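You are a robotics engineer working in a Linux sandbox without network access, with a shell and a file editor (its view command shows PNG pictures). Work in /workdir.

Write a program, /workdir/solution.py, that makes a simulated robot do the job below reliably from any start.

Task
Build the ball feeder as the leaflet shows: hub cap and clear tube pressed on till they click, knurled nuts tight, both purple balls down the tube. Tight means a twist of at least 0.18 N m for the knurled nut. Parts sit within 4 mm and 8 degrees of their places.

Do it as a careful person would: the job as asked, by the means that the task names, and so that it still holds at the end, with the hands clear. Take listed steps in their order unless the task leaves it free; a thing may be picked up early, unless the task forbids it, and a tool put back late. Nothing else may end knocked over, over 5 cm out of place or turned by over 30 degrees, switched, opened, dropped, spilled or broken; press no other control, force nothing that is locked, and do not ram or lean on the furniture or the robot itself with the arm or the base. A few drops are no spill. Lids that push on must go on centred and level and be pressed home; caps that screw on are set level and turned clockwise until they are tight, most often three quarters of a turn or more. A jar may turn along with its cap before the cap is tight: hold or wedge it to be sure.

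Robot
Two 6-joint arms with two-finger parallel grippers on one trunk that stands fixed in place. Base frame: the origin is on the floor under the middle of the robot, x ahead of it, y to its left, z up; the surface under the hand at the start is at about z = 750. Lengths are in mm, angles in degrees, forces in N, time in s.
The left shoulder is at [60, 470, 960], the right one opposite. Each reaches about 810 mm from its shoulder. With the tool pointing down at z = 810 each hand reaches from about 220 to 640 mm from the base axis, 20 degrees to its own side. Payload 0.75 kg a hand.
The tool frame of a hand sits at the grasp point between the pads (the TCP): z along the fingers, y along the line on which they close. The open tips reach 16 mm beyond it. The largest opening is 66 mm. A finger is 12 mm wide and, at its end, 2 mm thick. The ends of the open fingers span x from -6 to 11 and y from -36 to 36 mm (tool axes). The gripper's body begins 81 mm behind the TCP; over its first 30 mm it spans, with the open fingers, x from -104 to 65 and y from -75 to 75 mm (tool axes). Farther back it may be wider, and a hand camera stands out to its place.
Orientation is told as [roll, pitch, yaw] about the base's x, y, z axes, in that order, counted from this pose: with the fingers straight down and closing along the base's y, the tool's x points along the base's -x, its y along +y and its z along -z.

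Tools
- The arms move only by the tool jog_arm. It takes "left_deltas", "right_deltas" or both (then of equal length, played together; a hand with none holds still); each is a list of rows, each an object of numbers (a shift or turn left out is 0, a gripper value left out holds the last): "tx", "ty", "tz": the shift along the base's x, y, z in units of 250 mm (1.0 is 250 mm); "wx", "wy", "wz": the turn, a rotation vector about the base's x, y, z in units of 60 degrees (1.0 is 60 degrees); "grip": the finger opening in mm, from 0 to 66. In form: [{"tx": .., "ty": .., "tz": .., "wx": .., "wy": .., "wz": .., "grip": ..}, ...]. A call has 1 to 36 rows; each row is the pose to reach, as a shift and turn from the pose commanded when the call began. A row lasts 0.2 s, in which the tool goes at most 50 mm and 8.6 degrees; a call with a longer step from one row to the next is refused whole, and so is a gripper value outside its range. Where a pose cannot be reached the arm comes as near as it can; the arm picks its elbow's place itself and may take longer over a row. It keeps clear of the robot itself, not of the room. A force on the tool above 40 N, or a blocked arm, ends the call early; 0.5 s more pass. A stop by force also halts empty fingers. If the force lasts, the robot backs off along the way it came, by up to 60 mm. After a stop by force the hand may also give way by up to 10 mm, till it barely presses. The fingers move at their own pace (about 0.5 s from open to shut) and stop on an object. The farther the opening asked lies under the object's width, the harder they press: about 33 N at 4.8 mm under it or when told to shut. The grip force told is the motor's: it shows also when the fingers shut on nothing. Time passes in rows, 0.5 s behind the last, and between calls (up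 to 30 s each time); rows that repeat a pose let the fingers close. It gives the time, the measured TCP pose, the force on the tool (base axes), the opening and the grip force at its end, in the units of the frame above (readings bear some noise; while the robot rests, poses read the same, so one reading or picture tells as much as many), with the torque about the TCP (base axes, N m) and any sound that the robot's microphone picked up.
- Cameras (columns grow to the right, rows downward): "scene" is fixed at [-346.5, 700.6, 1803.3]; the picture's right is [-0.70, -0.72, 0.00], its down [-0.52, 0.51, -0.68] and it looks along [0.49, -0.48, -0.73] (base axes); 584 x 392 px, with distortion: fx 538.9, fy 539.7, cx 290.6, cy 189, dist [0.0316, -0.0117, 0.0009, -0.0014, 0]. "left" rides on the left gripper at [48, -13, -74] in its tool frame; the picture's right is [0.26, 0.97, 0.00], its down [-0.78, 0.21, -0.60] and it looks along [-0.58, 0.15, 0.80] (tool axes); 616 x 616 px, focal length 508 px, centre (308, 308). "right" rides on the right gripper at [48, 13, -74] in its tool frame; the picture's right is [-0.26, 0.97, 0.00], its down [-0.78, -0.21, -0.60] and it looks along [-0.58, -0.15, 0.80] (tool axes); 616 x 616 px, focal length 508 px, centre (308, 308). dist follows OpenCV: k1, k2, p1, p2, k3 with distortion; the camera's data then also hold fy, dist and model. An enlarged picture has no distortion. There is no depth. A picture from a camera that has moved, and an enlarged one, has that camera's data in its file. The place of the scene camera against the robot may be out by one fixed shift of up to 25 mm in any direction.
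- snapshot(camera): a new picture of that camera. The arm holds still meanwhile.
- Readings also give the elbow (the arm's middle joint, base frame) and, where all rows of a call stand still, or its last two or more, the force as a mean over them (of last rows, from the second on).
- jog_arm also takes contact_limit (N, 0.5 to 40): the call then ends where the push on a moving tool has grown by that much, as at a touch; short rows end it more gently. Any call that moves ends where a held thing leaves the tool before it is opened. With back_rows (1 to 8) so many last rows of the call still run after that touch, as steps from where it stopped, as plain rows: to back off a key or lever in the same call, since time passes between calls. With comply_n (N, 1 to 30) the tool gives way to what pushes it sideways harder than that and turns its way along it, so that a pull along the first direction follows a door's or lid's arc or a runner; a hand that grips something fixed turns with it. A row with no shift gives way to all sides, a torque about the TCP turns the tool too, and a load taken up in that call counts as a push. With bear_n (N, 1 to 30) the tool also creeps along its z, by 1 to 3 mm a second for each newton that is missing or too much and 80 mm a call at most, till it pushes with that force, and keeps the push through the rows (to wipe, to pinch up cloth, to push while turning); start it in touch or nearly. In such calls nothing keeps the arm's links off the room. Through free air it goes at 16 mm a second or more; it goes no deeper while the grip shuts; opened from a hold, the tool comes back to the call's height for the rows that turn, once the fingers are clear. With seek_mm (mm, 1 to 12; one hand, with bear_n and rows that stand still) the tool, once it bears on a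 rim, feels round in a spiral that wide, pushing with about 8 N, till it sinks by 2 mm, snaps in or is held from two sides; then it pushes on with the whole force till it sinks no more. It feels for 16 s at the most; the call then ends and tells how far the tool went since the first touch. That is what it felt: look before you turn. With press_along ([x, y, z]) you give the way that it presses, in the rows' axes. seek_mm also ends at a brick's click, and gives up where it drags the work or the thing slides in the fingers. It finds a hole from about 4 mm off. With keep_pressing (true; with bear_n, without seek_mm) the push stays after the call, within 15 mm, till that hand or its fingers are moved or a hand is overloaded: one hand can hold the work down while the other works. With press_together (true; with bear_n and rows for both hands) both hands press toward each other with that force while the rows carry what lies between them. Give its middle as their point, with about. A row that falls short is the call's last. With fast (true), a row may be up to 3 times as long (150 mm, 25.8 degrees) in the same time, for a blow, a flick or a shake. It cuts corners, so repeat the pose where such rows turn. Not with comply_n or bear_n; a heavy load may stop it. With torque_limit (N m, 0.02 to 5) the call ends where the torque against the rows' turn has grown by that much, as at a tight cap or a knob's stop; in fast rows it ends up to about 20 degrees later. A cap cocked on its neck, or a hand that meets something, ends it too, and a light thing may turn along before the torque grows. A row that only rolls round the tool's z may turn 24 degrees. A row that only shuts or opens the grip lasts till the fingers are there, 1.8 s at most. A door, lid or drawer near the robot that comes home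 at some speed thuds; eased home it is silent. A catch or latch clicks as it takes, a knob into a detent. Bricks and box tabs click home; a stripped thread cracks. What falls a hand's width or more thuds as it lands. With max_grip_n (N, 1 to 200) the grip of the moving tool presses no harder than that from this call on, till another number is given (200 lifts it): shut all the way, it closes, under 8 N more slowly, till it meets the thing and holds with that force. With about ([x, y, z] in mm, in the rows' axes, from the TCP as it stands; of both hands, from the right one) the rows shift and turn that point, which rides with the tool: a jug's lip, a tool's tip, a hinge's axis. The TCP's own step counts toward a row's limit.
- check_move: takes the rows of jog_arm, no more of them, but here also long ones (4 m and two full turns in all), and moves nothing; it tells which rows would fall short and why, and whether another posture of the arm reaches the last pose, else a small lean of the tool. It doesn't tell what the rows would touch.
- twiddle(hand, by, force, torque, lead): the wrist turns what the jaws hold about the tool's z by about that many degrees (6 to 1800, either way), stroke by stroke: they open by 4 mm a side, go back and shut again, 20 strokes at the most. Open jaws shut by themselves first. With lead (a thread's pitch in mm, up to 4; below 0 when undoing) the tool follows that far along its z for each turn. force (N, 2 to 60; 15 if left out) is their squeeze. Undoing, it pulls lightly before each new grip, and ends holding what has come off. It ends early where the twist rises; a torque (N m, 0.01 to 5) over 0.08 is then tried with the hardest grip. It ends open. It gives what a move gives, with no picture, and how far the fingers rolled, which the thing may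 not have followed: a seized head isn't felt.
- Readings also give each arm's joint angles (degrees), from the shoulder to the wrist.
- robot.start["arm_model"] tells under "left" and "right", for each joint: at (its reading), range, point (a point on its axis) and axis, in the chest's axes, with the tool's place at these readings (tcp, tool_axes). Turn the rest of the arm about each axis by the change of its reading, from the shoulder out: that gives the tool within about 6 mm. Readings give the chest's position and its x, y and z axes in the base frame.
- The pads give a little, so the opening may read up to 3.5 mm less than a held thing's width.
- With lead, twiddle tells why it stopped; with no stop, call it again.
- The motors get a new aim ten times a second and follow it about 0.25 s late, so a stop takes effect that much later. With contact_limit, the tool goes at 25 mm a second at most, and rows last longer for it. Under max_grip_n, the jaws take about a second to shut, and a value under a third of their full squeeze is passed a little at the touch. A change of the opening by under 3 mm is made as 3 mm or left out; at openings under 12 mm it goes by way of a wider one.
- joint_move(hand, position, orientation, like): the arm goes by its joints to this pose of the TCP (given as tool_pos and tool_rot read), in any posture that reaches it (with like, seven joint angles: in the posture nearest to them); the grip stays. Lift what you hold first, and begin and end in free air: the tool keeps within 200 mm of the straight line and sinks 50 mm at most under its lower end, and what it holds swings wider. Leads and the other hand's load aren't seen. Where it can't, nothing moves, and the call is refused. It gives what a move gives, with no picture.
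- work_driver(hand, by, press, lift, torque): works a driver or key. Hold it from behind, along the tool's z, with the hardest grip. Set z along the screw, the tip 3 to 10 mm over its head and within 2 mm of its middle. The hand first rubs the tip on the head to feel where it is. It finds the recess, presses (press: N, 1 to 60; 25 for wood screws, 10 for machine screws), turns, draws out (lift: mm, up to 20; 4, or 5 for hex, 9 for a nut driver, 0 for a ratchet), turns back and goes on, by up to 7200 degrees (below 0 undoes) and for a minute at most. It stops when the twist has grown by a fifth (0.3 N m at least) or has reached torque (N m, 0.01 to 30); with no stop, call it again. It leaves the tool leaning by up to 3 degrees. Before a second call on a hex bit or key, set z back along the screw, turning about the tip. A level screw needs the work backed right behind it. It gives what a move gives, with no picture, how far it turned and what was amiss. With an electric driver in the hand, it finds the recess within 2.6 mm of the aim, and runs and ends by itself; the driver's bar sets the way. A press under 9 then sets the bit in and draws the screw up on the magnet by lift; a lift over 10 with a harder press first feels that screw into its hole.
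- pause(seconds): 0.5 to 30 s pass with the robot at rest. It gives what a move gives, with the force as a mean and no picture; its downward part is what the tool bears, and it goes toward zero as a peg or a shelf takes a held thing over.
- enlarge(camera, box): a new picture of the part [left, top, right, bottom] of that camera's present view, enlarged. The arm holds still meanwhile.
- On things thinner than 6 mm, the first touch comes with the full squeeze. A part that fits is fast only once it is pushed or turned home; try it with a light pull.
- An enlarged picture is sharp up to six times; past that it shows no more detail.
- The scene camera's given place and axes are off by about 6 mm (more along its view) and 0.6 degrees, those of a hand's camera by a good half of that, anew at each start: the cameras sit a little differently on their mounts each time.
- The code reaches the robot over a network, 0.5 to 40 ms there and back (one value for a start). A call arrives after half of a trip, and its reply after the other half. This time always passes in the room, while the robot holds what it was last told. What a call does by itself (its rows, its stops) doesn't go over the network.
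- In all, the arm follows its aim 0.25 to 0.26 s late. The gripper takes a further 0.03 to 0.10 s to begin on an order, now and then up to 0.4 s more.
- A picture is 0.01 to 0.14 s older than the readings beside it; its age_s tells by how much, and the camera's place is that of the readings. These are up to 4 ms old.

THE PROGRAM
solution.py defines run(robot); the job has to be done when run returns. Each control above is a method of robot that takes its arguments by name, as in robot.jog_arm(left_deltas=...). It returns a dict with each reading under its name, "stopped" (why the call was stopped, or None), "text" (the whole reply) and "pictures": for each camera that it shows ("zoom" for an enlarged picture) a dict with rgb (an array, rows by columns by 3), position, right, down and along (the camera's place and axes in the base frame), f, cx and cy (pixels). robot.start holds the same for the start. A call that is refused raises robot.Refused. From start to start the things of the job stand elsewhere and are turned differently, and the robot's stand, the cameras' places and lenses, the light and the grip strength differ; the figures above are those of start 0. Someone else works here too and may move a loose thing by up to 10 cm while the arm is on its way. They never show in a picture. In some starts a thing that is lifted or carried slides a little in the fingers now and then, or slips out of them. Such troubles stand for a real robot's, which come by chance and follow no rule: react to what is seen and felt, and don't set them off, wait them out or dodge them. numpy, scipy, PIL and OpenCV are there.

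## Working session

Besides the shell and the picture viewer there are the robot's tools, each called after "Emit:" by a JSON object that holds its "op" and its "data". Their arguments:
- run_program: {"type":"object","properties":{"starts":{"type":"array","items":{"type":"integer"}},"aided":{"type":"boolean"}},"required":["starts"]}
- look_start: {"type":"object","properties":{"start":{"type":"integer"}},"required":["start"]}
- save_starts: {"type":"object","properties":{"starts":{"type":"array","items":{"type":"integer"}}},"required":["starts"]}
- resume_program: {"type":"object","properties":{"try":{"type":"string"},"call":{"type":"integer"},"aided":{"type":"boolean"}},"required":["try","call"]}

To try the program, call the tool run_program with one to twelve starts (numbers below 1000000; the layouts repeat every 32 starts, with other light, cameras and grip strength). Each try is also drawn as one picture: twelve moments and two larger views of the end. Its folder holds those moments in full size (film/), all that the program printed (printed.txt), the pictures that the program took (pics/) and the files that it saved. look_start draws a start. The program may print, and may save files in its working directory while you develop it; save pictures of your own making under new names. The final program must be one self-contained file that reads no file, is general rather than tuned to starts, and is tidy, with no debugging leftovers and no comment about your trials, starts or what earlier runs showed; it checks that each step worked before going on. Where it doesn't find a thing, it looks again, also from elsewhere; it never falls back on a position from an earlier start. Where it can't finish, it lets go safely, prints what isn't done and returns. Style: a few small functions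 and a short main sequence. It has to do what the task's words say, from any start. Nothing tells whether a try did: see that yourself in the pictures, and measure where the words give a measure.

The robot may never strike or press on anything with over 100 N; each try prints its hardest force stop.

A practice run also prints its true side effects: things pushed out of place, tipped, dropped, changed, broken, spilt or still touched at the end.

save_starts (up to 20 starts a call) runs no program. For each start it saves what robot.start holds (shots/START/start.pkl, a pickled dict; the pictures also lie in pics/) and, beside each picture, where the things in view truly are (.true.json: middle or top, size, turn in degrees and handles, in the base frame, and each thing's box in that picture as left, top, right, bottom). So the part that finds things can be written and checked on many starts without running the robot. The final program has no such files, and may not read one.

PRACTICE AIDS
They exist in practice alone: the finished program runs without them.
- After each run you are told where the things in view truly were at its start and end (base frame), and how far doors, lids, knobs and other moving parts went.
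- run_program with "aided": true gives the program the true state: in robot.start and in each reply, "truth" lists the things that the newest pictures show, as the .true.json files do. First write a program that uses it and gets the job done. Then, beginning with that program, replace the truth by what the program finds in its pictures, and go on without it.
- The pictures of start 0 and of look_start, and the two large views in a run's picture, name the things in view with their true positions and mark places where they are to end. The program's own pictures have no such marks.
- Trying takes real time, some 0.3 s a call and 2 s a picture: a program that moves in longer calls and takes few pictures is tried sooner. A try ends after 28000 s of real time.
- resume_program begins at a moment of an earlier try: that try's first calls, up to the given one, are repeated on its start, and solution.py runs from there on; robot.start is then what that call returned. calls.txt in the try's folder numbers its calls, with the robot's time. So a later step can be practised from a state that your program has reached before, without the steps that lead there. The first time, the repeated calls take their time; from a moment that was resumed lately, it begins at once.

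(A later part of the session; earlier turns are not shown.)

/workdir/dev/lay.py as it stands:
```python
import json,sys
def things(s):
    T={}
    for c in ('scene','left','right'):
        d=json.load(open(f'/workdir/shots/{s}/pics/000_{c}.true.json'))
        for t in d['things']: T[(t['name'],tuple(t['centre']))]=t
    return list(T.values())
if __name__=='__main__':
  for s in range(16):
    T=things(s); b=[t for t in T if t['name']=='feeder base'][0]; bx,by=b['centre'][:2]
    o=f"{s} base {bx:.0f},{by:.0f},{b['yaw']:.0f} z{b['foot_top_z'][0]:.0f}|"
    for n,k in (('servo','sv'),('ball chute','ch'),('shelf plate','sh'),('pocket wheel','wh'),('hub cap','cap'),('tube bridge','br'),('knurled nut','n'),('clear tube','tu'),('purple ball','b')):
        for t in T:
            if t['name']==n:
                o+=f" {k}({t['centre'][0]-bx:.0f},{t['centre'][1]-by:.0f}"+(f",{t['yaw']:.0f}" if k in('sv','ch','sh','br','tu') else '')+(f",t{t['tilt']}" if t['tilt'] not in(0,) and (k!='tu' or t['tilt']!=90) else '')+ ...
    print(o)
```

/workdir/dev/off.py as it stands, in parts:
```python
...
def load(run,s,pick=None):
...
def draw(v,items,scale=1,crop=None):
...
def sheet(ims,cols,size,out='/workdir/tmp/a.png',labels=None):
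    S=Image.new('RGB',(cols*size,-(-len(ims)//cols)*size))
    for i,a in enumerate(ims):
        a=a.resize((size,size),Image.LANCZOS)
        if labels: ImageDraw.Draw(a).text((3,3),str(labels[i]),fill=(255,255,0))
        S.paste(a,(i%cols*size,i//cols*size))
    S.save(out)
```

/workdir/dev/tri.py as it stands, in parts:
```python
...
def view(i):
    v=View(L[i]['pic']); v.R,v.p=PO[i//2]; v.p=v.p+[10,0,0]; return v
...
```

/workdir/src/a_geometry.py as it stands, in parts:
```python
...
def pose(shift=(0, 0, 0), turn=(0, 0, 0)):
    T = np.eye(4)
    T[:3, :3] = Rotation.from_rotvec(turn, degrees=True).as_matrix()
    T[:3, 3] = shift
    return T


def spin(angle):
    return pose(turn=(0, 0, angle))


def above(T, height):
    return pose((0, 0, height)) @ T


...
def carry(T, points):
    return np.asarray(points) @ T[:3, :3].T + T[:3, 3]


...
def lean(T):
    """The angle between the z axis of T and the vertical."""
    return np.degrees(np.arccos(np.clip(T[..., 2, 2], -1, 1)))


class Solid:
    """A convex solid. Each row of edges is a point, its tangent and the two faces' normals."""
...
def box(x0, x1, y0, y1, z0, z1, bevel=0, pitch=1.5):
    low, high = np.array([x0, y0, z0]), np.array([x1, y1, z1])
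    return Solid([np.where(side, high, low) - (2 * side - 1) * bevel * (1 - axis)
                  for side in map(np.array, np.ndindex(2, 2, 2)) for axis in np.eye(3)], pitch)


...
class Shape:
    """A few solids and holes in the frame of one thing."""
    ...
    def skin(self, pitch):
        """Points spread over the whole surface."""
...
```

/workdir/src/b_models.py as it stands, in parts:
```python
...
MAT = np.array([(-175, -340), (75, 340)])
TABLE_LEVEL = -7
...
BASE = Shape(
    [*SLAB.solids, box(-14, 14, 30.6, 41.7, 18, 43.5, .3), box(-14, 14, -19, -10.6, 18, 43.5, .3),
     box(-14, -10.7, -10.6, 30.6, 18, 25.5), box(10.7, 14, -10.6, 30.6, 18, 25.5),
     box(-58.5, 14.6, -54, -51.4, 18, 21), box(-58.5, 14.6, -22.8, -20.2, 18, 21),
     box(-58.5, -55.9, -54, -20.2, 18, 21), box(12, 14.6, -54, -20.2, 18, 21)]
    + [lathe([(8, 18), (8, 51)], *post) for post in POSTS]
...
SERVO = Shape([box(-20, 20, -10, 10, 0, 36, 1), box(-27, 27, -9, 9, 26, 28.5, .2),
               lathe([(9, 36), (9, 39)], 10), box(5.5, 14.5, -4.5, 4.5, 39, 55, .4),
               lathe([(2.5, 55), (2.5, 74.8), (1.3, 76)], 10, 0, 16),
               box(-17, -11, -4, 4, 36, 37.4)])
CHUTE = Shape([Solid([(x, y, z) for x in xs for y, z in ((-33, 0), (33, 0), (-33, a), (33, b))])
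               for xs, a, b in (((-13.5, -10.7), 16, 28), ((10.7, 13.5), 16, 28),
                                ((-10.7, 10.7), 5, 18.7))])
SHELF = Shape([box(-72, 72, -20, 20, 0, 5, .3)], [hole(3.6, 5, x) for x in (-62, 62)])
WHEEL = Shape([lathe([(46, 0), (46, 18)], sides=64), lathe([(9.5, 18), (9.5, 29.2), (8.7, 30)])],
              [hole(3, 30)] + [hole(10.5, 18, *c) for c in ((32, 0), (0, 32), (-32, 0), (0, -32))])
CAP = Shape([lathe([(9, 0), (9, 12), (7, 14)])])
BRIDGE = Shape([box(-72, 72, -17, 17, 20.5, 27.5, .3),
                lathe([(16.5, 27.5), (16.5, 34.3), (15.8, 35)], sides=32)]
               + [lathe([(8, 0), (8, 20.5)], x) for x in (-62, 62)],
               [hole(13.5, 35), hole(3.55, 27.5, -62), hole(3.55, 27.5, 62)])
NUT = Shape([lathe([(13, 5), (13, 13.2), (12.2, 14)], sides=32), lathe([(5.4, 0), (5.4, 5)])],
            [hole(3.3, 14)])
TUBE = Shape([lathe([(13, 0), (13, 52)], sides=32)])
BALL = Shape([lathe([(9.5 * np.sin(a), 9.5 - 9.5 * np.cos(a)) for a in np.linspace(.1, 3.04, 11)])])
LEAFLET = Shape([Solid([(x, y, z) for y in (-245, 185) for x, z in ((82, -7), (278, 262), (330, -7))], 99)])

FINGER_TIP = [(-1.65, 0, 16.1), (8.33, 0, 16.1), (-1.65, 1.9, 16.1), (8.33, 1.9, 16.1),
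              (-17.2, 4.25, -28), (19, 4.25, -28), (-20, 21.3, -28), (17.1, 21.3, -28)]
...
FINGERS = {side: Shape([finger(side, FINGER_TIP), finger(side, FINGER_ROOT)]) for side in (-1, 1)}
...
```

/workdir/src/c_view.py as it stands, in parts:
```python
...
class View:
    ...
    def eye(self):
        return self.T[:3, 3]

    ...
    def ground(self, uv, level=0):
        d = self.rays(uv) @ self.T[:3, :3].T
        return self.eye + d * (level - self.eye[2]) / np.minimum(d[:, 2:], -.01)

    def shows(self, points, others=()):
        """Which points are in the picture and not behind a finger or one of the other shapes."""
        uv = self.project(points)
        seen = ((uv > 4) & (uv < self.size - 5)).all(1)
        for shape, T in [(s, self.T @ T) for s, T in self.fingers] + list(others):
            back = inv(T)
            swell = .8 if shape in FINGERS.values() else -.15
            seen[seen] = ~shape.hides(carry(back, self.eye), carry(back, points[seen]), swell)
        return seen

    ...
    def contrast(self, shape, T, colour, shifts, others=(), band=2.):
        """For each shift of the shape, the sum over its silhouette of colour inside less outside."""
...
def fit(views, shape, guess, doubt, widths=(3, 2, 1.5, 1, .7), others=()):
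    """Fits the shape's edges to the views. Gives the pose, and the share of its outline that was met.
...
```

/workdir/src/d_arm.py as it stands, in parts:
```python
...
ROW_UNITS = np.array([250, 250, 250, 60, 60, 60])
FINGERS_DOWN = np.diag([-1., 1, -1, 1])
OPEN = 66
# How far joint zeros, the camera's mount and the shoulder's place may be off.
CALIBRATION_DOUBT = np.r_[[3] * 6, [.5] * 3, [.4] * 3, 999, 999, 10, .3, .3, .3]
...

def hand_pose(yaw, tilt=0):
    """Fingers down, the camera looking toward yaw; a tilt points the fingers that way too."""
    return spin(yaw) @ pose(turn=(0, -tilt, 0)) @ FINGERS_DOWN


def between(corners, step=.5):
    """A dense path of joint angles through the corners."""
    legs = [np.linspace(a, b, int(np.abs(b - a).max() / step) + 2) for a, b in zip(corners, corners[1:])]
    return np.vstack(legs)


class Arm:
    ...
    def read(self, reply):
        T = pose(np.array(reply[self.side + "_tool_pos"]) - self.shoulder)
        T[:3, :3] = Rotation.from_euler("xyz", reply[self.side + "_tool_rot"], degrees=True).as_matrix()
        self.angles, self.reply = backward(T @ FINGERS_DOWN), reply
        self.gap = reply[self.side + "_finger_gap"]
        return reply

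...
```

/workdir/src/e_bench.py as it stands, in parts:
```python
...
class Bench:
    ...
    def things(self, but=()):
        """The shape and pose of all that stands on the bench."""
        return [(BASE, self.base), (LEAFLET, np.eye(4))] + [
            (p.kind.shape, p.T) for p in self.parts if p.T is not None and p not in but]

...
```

View /workdir/tmp/a.png

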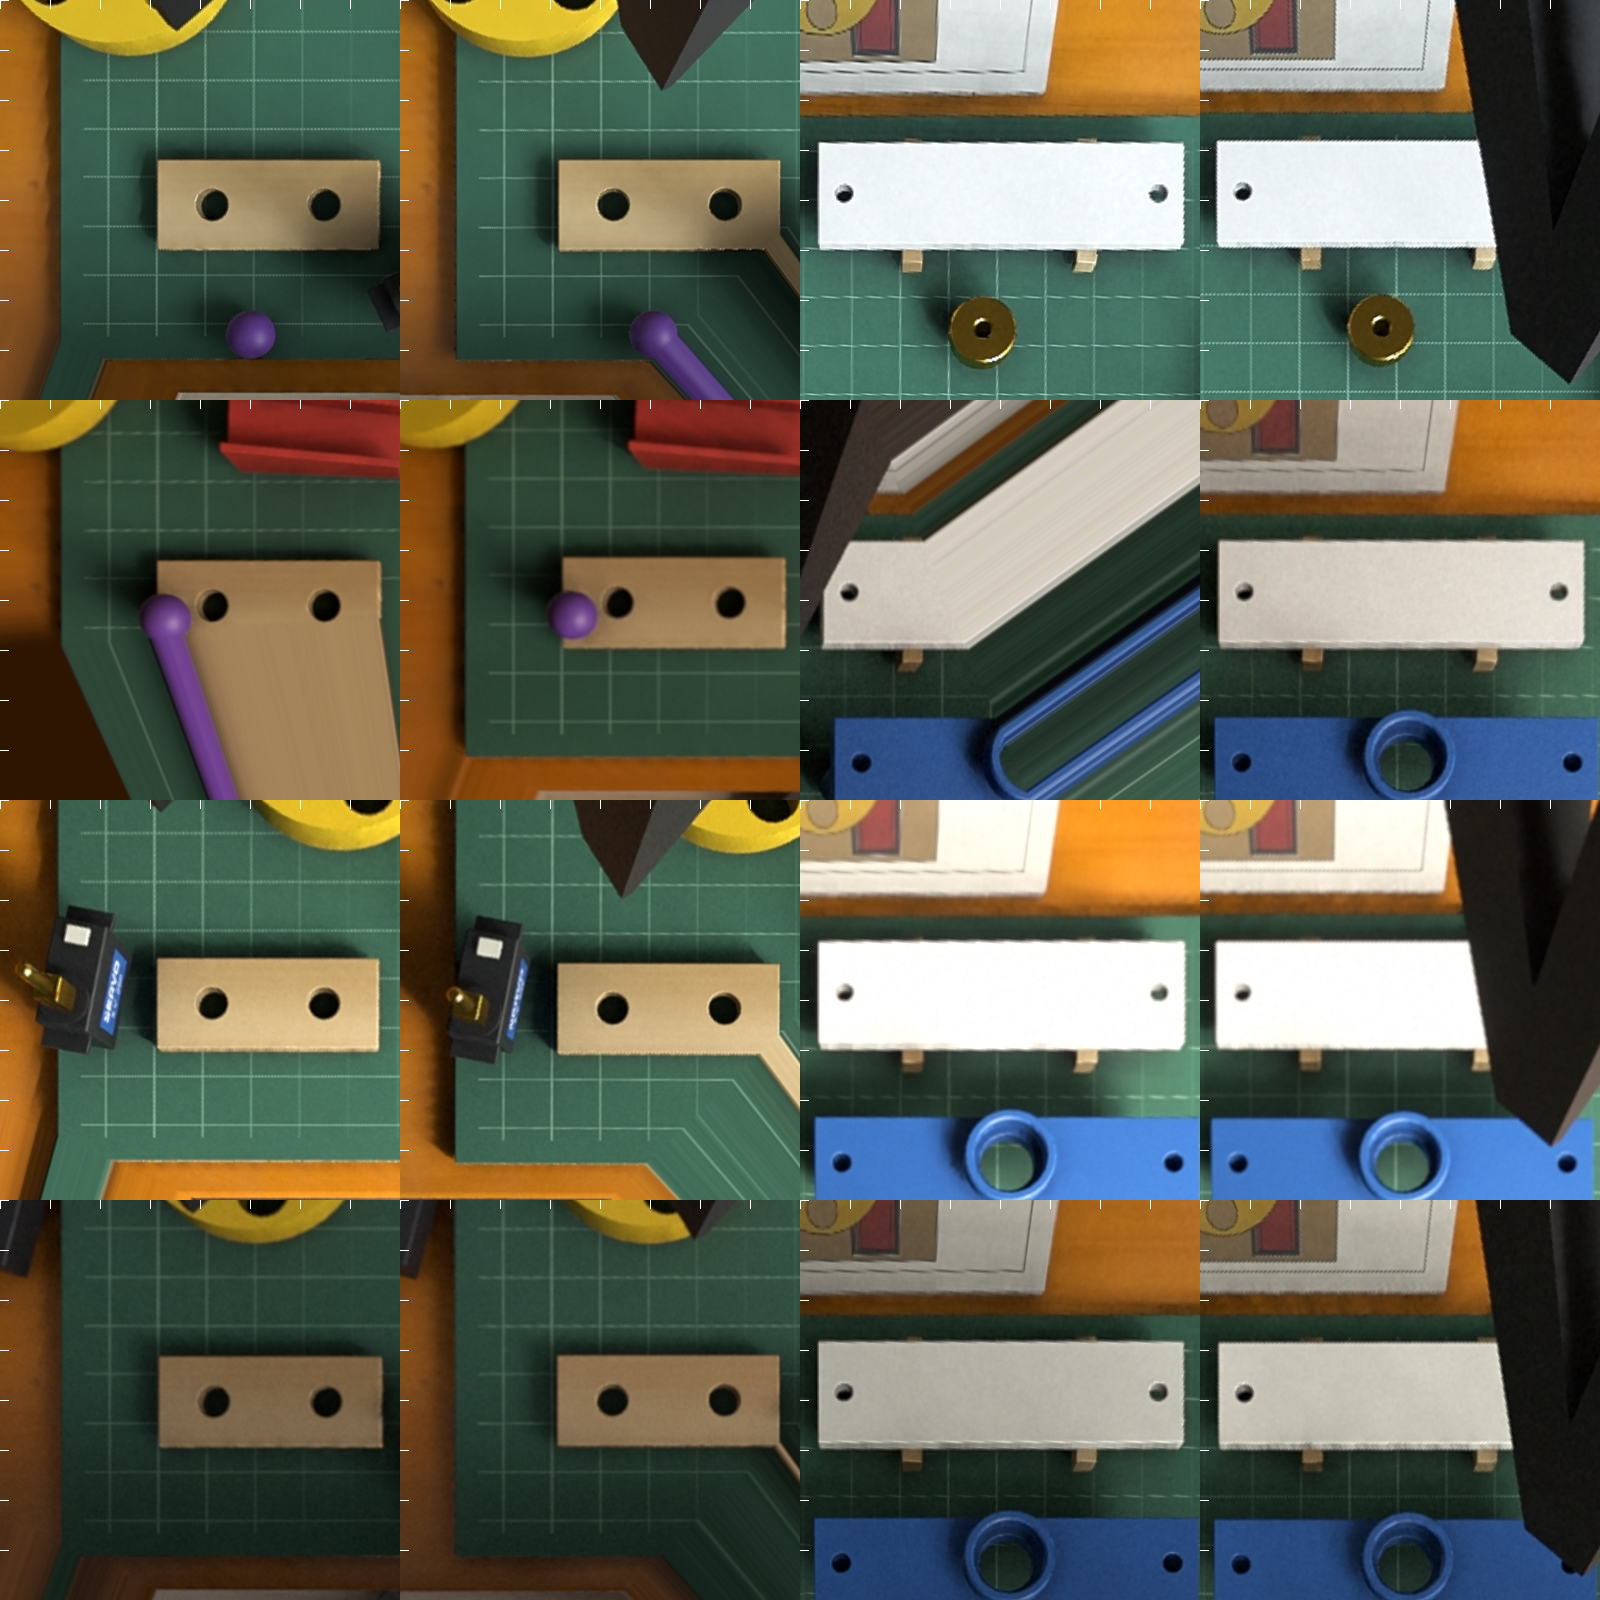

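```bash
cd /workdir; export OMP_NUM_THREADS=1
python3 - <<'E'
import re
s=open('src/b_models.py').read()
s=s.replace('''LEAFLET = Shape([Solid([(x, y, z) for y in (-245, 185) for x, z in ((82, -7), (278, 262), (330, -7))], 99)])
''','''# What is fixed to the work board (the ball tray, the shelf's two rests) and the leaflet behind it.
FITTINGS = Shape([box(-130, -94, 208, 297, 0, 8, pitch=99)]
                 + [box(10, 60, y - 4, y + 4, 0, 8, pitch=99) for y in (-255, -185)]
                 + [Solid([(x, y, z) for y in (-245, 185)
                           for x, z in ((82, -7), (278, 262), (330, -7))], 99)])
''')
s+='''

def spins(step):
    return np.array([spin(angle) for angle in range(0, 360, step)])


class Kind:
    """One sort of part: its looks, the turns that leave it alike, its ways to lie and to be gripped.

    A grip is a point for the pads, the yaws of the closing line in the part's frame, and a width.
    """

    def __init__(self, name, shape, colour, symmetry, grips, rolls=(0,)):
        self.name, self.shape, self.colour, self.symmetry = name, shape, colour, symmetry
        self.skin, self.round = shape.skin(4), len(symmetry) > 4
        self.postures = [pose(turn=(roll, 0, 0)) for roll in rolls]
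        grips = [(pose(point) @ hand_pose(yaw, tilt) @ pose(-PAD), width)
                 for point, yaws, width in grips for yaw in yaws for tilt in np.arange(-180, 180, 5)]
        self.grips, self.widths = map(np.array, zip(*grips))


def hand_pose(yaw, tilt=0):
    """Fingers down, the camera looking toward yaw; a tilt points the fingers that way too."""
    return spin(yaw) @ pose(turn=(0, -tilt, 0)) @ FINGERS_DOWN


ROUND = spins(10)
END_FOR_END = pose((0, 0, 52), (180, 0, 0))
ANY_WAY = np.array([pose((0, 0, 9.5)) @ S @ pose(turn=(0, tilt, 0)) @ pose((0, 0, -9.5))
                    for S in ROUND for tilt in range(-80, 81, 20)])
KINDS = {kind.name: kind for kind in [
    Kind("wheel", WHEEL, "yellow", spins(90), [((0, 0, 25), range(0, 90, 10), 19)]),
    Kind("servo", SERVO, "black", spins(360),
         [((x, 0, 29), (0, 180), 20) for x in (0, 8)] + [((10, 0, 48), (0, 90, 180, 270), 9)],
         (0, 90, -90)),
    Kind("chute", CHUTE, "red", spins(360), [((0, y, 12), (90, 270), 27) for y in (0, -12)]),
    Kind("shelf", SHELF, "white", spins(180),
         [((x, 0, 2.5), (0,), 40) for x in (-50, -20, 0, 20, 50)]),
    Kind("bridge", BRIDGE, "blue", spins(180),
         [((x, 0, 25.5), (0,), 34) for x in (-45, -25, 0, 25, 45)]),
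    Kind("cap", CAP, "red", ROUND, [((0, 0, 8), (0,), 18)], (0, 90, 180)),
    Kind("nut", NUT, "brass", ROUND, [((0, 0, 9.5), (0,), 26)]),
    Kind("ball", BALL, "purple", ANY_WAY, [((0, 0, 9.5), (0,), 19)]),
    Kind("tube", TUBE, "haze", np.r_[ROUND, END_FOR_END @ ROUND],
         [((0, 0, z), (0,), 26) for z in (30, 40)], (0, 90))]}
'''
s=s.replace('FINGER_TIP = [','FINGERS_DOWN = np.diag([-1., 1, -1, 1])\nPAD = np.array([3.3, 0, 12])\nFINGER_TIP = [',1)
open('src/b_models.py','w').write(s)
s=open('src/d_arm.py').read()
s=s.replace('FINGERS_DOWN = np.diag([-1., 1, -1, 1])\n','')
a=s.index('def hand_pose'); b=s.index('def between'); s=s[:a]+s[b:]
open('src/d_arm.py','w').write(s)
s=open('src/e_bench.py').read().replace('(LEAFLET, np.eye(4))','(FITTINGS, np.eye(4))'); open('src/e_bench.py','w').write(s)
E
cat > src/cc_find.py <<'E'


# ---------------------------------------------------------------- finding the parts

WORK_AREA = np.array([(-215, -440), (105, 500)])


def floor_under(points):
    """The height of the mat or the table under each point."""
    on_mat = ((points[..., :2] > MAT[0]) & (points[..., :2] < MAT[1])).all(-1)
    return np.where(on_mat, 0, TABLE_LEVEL)


def resting(shape, turn, spot):
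    """The pose of the shape, turned so, with its middle over the spot and lying on the bench."""
    T = pose(np.r_[spot[:2], 0]) @ turn @ pose(-shape.middle)
    return above(T, floor_under(np.asarray(spot)) - carry(T, shape.corners)[:, 2].min())


def patch(reach, step, heights=(0,)):
    """Shifts that cover a square."""
    steps = np.arange(-reach, reach + .01, step)
    return np.array([(x, y, z) for x in steps for y in steps for z in heights])


def blobs(view, kind, others):
    """Spots on the bench where the view shows a patch of the kind's colour, with their areas."""
    mask = cv2.morphologyEx(view.mask(kind.colour), cv2.MORPH_OPEN, np.ones((5, 5)))[2::4, 2::4] > 128
    uv = np.argwhere(mask)[:, ::-1] * 4. + 2
    spots = view.ground(uv, min(kind.shape.middle))
    spots = view.ground(uv, min(kind.shape.high - kind.shape.low) / 2)
    keep = ((spots[:, :2] > WORK_AREA[0]) & (spots[:, :2] < WORK_AREA[1])).all(1)
    keep[keep] = view.shows(view.ground(uv[keep], 1), others, 2.5)
    mask[mask] = keep
    labels, spots = cv2.connectedComponents(mask.astype(np.uint8))[1][mask], spots[keep]
    areas = (4 * norm(spots - view.eye, axis=1) / view.f) ** 2
    found = [(areas[labels == k].sum(), spots[labels == k].mean(0)) for k in np.unique(labels)]
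    full = np.prod(np.sort(kind.shape.high - kind.shape.low)[1:])
    return [(area, spot) for area, spot in found if .12 * full < area < 3 * full]


def match(views, kind, T, shifts, others):
    """The shift of the pose whose silhouette best parts the kind's colour from the rest."""
    sums = [view.contrast(kind.shape, T, kind.colour, shifts, others) for view in views]
    scores = sum(total for total, _ in sums) / (sum(count for _, count in sums) + 12)
    return scores.max(), pose(shifts[scores.argmax()]) @ T


def best_views(views, shape, T, others, count):
    """The views that show most of the shape, and show it largest."""
    points = carry(T, shape.corners[::len(shape.corners) // 24 + 1])
    worth = [view.shows(points, others).mean() ** 3 / norm(points[0] - view.eye) for view in views]
    return [views[i] for i in np.argsort(worth)[::-1][:count] if worth[i] > .05 * max(worth)]


def polish(views, kind, T, others, doubt=(5, 5, 4, 6, 6, 8)):
    """Fits the edges; the score is high when both colour and edges agree with the pose."""
    T, met = fit(views, kind.shape, T, doubt, (4, 3, 2, 1.5, 1, .7), others)
    return np.sqrt(met * max(match(views, kind, T, np.zeros((1, 3)), others)[0], 0)), T


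def examine(views, kind, spot, others):
    """The best score and pose of a part of this kind near the spot, in any posture."""
    shape, guesses = kind.shape, []
    views = best_views(views, shape, resting(shape, np.eye(4), spot), others, 4)
    reach = 6 + shape.radius / 3
    for posture in kind.postures:
        upright = abs(posture[2, 2]) > .9
        span = 360 // len(kind.symmetry) if upright else 360
        for yaw in range(0, span, 15) if span > 45 else [0]:
            T = resting(shape, spin(yaw) @ posture, spot)
            T = match(views[:2], kind, T, patch(reach, reach / 5), others)[1]
            guesses.append(match(views, kind, T, patch(3, 1.5, (-4, 0, 4, 8)), others))
    guesses.sort(key=lambda guess: -guess[0])
    fits = [polish(views, kind, T, others) for score, T in guesses[:5] if score > .6 * guesses[0][0]]
    return max(fits + [(0, None)], key=lambda result: result[0])


def find(views, kind, others):
    """Scores and poses of what looks like a part of this kind, the best first."""
    seeds = sorted((blob for view in views for blob in blobs(view, kind, others)), key=lambda b: -b[0])
    spots, found = [], []
    for _, spot in seeds:
        if all(norm(spot[:2] - other[:2]) > kind.shape.radius for other in spots):
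            spots.append(spot)
            found.append(examine(views, kind, spot, others))
    return sorted(found, key=lambda result: -result[0])
E
python3 - <<'E'
s=open('/workdir/src/c_view.py').read()
s=s.replace('def shows(self, points, others=()):','def shows(self, points, others=(), margin=-.15):').replace('swell = .8 if shape in FINGERS.values() else -.15','swell = max(margin, .8) if shape in FINGERS.values() else margin')
open('/workdir/src/c_view.py','w').write(s)
s=open('/workdir/src/cc_find.py').read().replace("    spots = view.ground(uv, min(kind.shape.middle))\n",""); open('/workdir/src/cc_find.py','w').write(s)
E
cat > dev/t5.py <<'E'
exec(open('/workdir/dev/off.py').read())
import lay
NAMES={'servo':'servo','chute':'ball chute','shelf':'shelf plate','wheel':'pocket wheel','cap':'hub cap','bridge':'tube bridge','nut':'knurled nut','tube':'clear tube','ball':'purple ball'}
for s in map(int,sys.argv[1:]):
    rec,V=load(10,s,lambda k,r:k<16); TT=lay.things(s); b=[t for t in TT if t['name']=='feeder base'][0]['centre']
    others=[(BASE,np.eye(4)),(FITTINGS,np.eye(4))]; ims=[]; print('start',s)
    for kind in KINDS.values():
        t0=time.time(); F=find(V,kind,others); n=2 if kind.name in('nut','ball') else 1; o='  %-6s %.1fs '%(kind.name,time.time()-t0)
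        for q,T in F[:n]:
            if T is None: continue
            m=carry(T,kind.shape.middle); tr=[(norm(np.array(t['centre'])-(b[0],b[1],757)-m),t) for t in TT if t['name']==NAMES[kind.name]]; d,t=min(tr,key=lambda x:x[0])
            yaw=np.degrees(np.arctan2(T[1,0],T[0,0]))
            o+=' %.2f %s lean %.0f/%.0f'%(q,(m-np.array(t['centre'])+(b[0],b[1],757)).round(1),lean(T),t['tilt'])+(' dyaw %.1f'%((yaw-t['yaw']+90)%360-90) if not kind.round else '')
            others.append((kind.shape,T)); ims.append(draw(best_views(V,kind.shape,T,[],1)[0],[(kind.shape,T)],2,(m,25+kind.shape.radius*2)))
        print(o,'| rest',[round(float(q),2) for q,T in F[n:]])
    pickle.dump(ims,open('tmp/ims%d.pkl'%s,'wb'))
E
(python3 dev/t5.py 0 1 6 > tmp/o1.txt 2>&1 &  python3 dev/t5.py 10 12 14 > tmp/o2.txt 2>&1; wait); cat tmp/o1.txt tmp/o2.txt
```

```text
start 0
  wheel  0.7s  0.80 [ 0.3  0.2 -0.2] lean 0/0 dyaw 19.2 | rest []
  servo  6.8s  0.41 [-3.1  6.8 -9.5] lean 1/0 dyaw 1.5 | rest [0.35, 0.34, 0.33, 0.25, 0.25, 0.24, 0.24]
  chute  1.3s  0.49 [ 0.2  2.5 -0.2] lean 2/0 dyaw -5.0 | rest [0.24]
  shelf  1.0s  0.88 [-0.3 -0.5  0.9] lean 1/0 dyaw 180.6 | rest [0.57, 0.36, 0.23, 0.15]
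  bridge 0.5s  0.33 [ 1.9  0.  -6.5] lean 2/3 dyaw 175.1 | rest []
  cap    0.7s  0.89 [-0.1  0.2 -1.6] lean 179/0 | rest [0.77]
  nut    0.8s  0.77 [0.  0.7 1.1] lean 2/0 0.71 [ 0.7 -0.3 -2. ] lean 2/0 | rest [0.27, 0.25, 0.19, 0.19, 0.12, 0.11, 0.07]
  ball   0.3s  0.93 [ 0.2 -0.1  2.2] lean 2/0 0.82 [-0.5 -0.4 -2. ] lean 1/0 | rest []
  tube   5.7s  0.81 [ 0.4  0.4 -1.2] lean 92/90 | rest [0.68, 0.64, 0.62, 0.62, 0.62, 0.43, 0.43, 0.41, 0.35, 0.31]
start 1
  wheel  0.9s  0.83 [-0.  -0.1  0.6] lean 6/7 dyaw 144.1 | rest [0.08]
  servo  7.8s  0.41 [-0.4  0.7  1.1] lean 0/0 dyaw 2.4 | rest [0.37, 0.3, 0.3, 0.28, 0.27, 0.27, 0.19]
  chute  1.3s  0.61 [ 0.9 -0.6 -2. ] lean 3/0 dyaw 1.4 | rest [0.21]
  shelf  1.0s  0.97 [-0.6  0.2  2.1] lean 1/0 dyaw 180.5 | rest [0.47, 0.46, 0.37]
  bridge 0.5s  0.79 [-0.  -0.   1.5] lean 2/0 dyaw 180.3 | rest []
  cap    0.6s  0.88 [-0.2 -0.1 -1.4] lean 179/0 | rest []
  nut    0.5s  0.87 [0.4 0.2 0. ] lean 3/0 0.86 [-0.3  0.6 -3.5] lean 4/0 | rest [0.25, 0.17, 0.1]
  ball   0.3s  0.72 [ 1.2  1.2 -6.3] lean 2/0 0.71 [ 0.1  0.2 -0. ] lean 1/0 | rest []
  tube   4.8s  0.88 [220.1 142.6 -10.2] lean 90/90 | rest [0.64, 0.61, 0.54, 0.52, 0.44, 0.36, 0.35, 0.33, 0.3]
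start 6
  wheel  1.5s  0.86 [-0.5  0.   0.9] lean 1/0 dyaw 235.2 | rest [0.1, 0.08]
  servo  10.1s  0.47 [-0.7 -0.4  1.8] lean 1/0 dyaw -0.6 | rest [0.29, 0.28, 0.27, 0.26, 0.21, 0.19, 0.18]
  chute  1.4s  0.59 [-0.1  0.9  1.5] lean 2/0 dyaw 0.4 | rest [0.18]
  shelf  1.1s  0.93 [ 0.1 -0.   0.7] lean 2/0 dyaw 179.9 | rest [0.61, 0.23, 0.08]
  bridge 0.4s  0.75 [-0.2 -0.   1.5] lean 2/0 dyaw 180.0 | rest []
  cap    0.5s  0.66 [ 0.4 -0.2 -0.3] lean 90/36 | rest []
  nut    0.9s  0.81 [-0.3 -0.2  0.7] lean 5/0 0.66 [0.4 1.1 1. ] lean 6/0 | rest [0.22, 0.19, 0.18, 0.18, 0.14, 0.13, 0.05]
  ball   0.3s  0.91 [ 0.7  0.2 -0.8] lean 2/0 0.83 [-0.1 -0.3  0.4] lean 1/0 | rest []
  tube   6.8s  0.81 [ 1.1 -0.1 -2.7] lean 91/90 | rest [0.46, 0.44, 0.4, 0.37, 0.34, 0.31, 0.27, 0.26, 0.25, 0.22]
start 10
  wheel  1.7s  0.82 [-0.  -0.2 -0. ] lean 0/0 dyaw 90.9 | rest [0.11, 0.1, 0.09]
  servo  9.2s  0.60 [ 0.6 -0.1 -0.8] lean 0/0 dyaw -0.6 | rest [0.32, 0.27, 0.27, 0.22, 0.16, 0.16, 0.09]
  chute  1.1s  0.78 [-0.   0.2  0.3] lean 2/0 dyaw -0.9 | rest [0.21]
  shelf  0.4s  0.84 [-0.4  0.6  0.4] lean 2/0 dyaw 179.5 | rest []
  bridge 0.4s  0.67 [ 0.  -0.3  0.5] lean 0/0 dyaw 180.3 | rest []
  cap    0.4s  0.94 [ 0.3 -1.  -1. ] lean 97/90 | rest []
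  nut    0.5s  0.83 [ 0.6 -0.2  0.3] lean 6/0 0.64 [0.4 0.7 0.8] lean 1/0 | rest [0.26, 0.15, 0.11, 0.07]
  ball   0.3s  0.93 [ 0.  -0.2  1. ] lean 2/0 0.92 [ 0.2 -0.4  1.8] lean 1/0 | rest []
  tube   7.5s  0.71 [-0.9  0.3 -0.6] lean 89/90 | rest [0.61, 0.53, 0.49, 0.36, 0.34, 0.31, 0.3, 0.22, 0.21, 0.21]
start 12
  wheel  0.6s  0.84 [-0.4  0.2  0.3] lean 1/0 dyaw 78.4 | rest []
  servo  4.7s  0.63 [0.6 0.5 0.5] lean 89/90 dyaw -0.8 | rest [0.52, 0.44, 0.31, 0.3, 0.19]
  chute  1.2s  0.60 [ 1.3  0.1 -1.4] lean 1/0 dyaw 0.2 | rest [0.19]
  shelf  0.8s  0.98 [-0.2  0.3  1.1] lean 0/0 dyaw 180.1 | rest [0.56, 0.25, 0.21]
  bridge 0.4s  0.80 [0.1 0.  0.7] lean 2/0 dyaw 180.0 | rest []
  cap    0.6s  0.75 [-0.3  0.1 -0.3] lean 1/0 | rest []
  nut    0.4s  0.92 [-0.3 -1.7 -7.9] lean 2/0 0.55 [0.  0.  2.3] lean 2/0 | rest [0.26, 0.19]
  ball   0.3s  0.86 [-0.3 -0.1  1.1] lean 1/0 0.72 [0.  0.4 0.6] lean 0/0 | rest []
  tube   6.1s  0.76 [-105.1  168.5    3.5] lean 94/90 | rest [0.73, 0.61, 0.59, 0.59, 0.55, 0.5, 0.45, 0.44, 0.4, 0.39, 0.25]
start 14
  wheel  1.0s  0.80 [0.  0.3 0.3] lean 1/0 dyaw -12.8 | rest [0.11]
  servo  7.6s  0.53 [ 0.6 -0.2  0.9] lean 0/0 dyaw 0.7 | rest [0.45, 0.34, 0.33, 0.31, 0.31, 0.27, 0.23, 0.21]
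  chute  0.8s  0.46 [-13.1  18.8  14.8] lean 7/0 dyaw -87.1 | rest [0.23]
Traceback (most recent call last):
  File "/workdir/dev/t5.py", line 8, in <module>
    t0=time.time(); F=find(V,kind,others); n=2 if kind.name in('nut','ball') else 1; o='  %-6s %.1fs '%(kind.name,time.time()-t0)
                      ~~~~^^^^^^^^^^^^^^^
  File "<string>", line 581, in find
  File "<string>", line 567, in examine
  File "<string>", line 541, in match
AttributeError: 'float' object has no attribute 'max'
```

```bash
cd /workdir; export OMP_NUM_THREADS=1; cat > dev/t6.py <<'E'
exec(open('/workdir/dev/off.py').read())
ims=[]
for s,k in ((0,5),(1,3),(12,6),(14,5)):
    rec,V=load(10,s,lambda j,r:j==k); v=V[0]
    ims+=[Image.fromarray(v.rgb),Image.fromarray(np.dstack([v.mask('red'),v.mask('black'),v.mask('blue')])),Image.fromarray(np.dstack([v.mask('brass'),v.mask('haze'),v.mask('purple')]))]
sheet(ims,3,480)
E
python3 dev/t6.py
```

```text
(no output)
```

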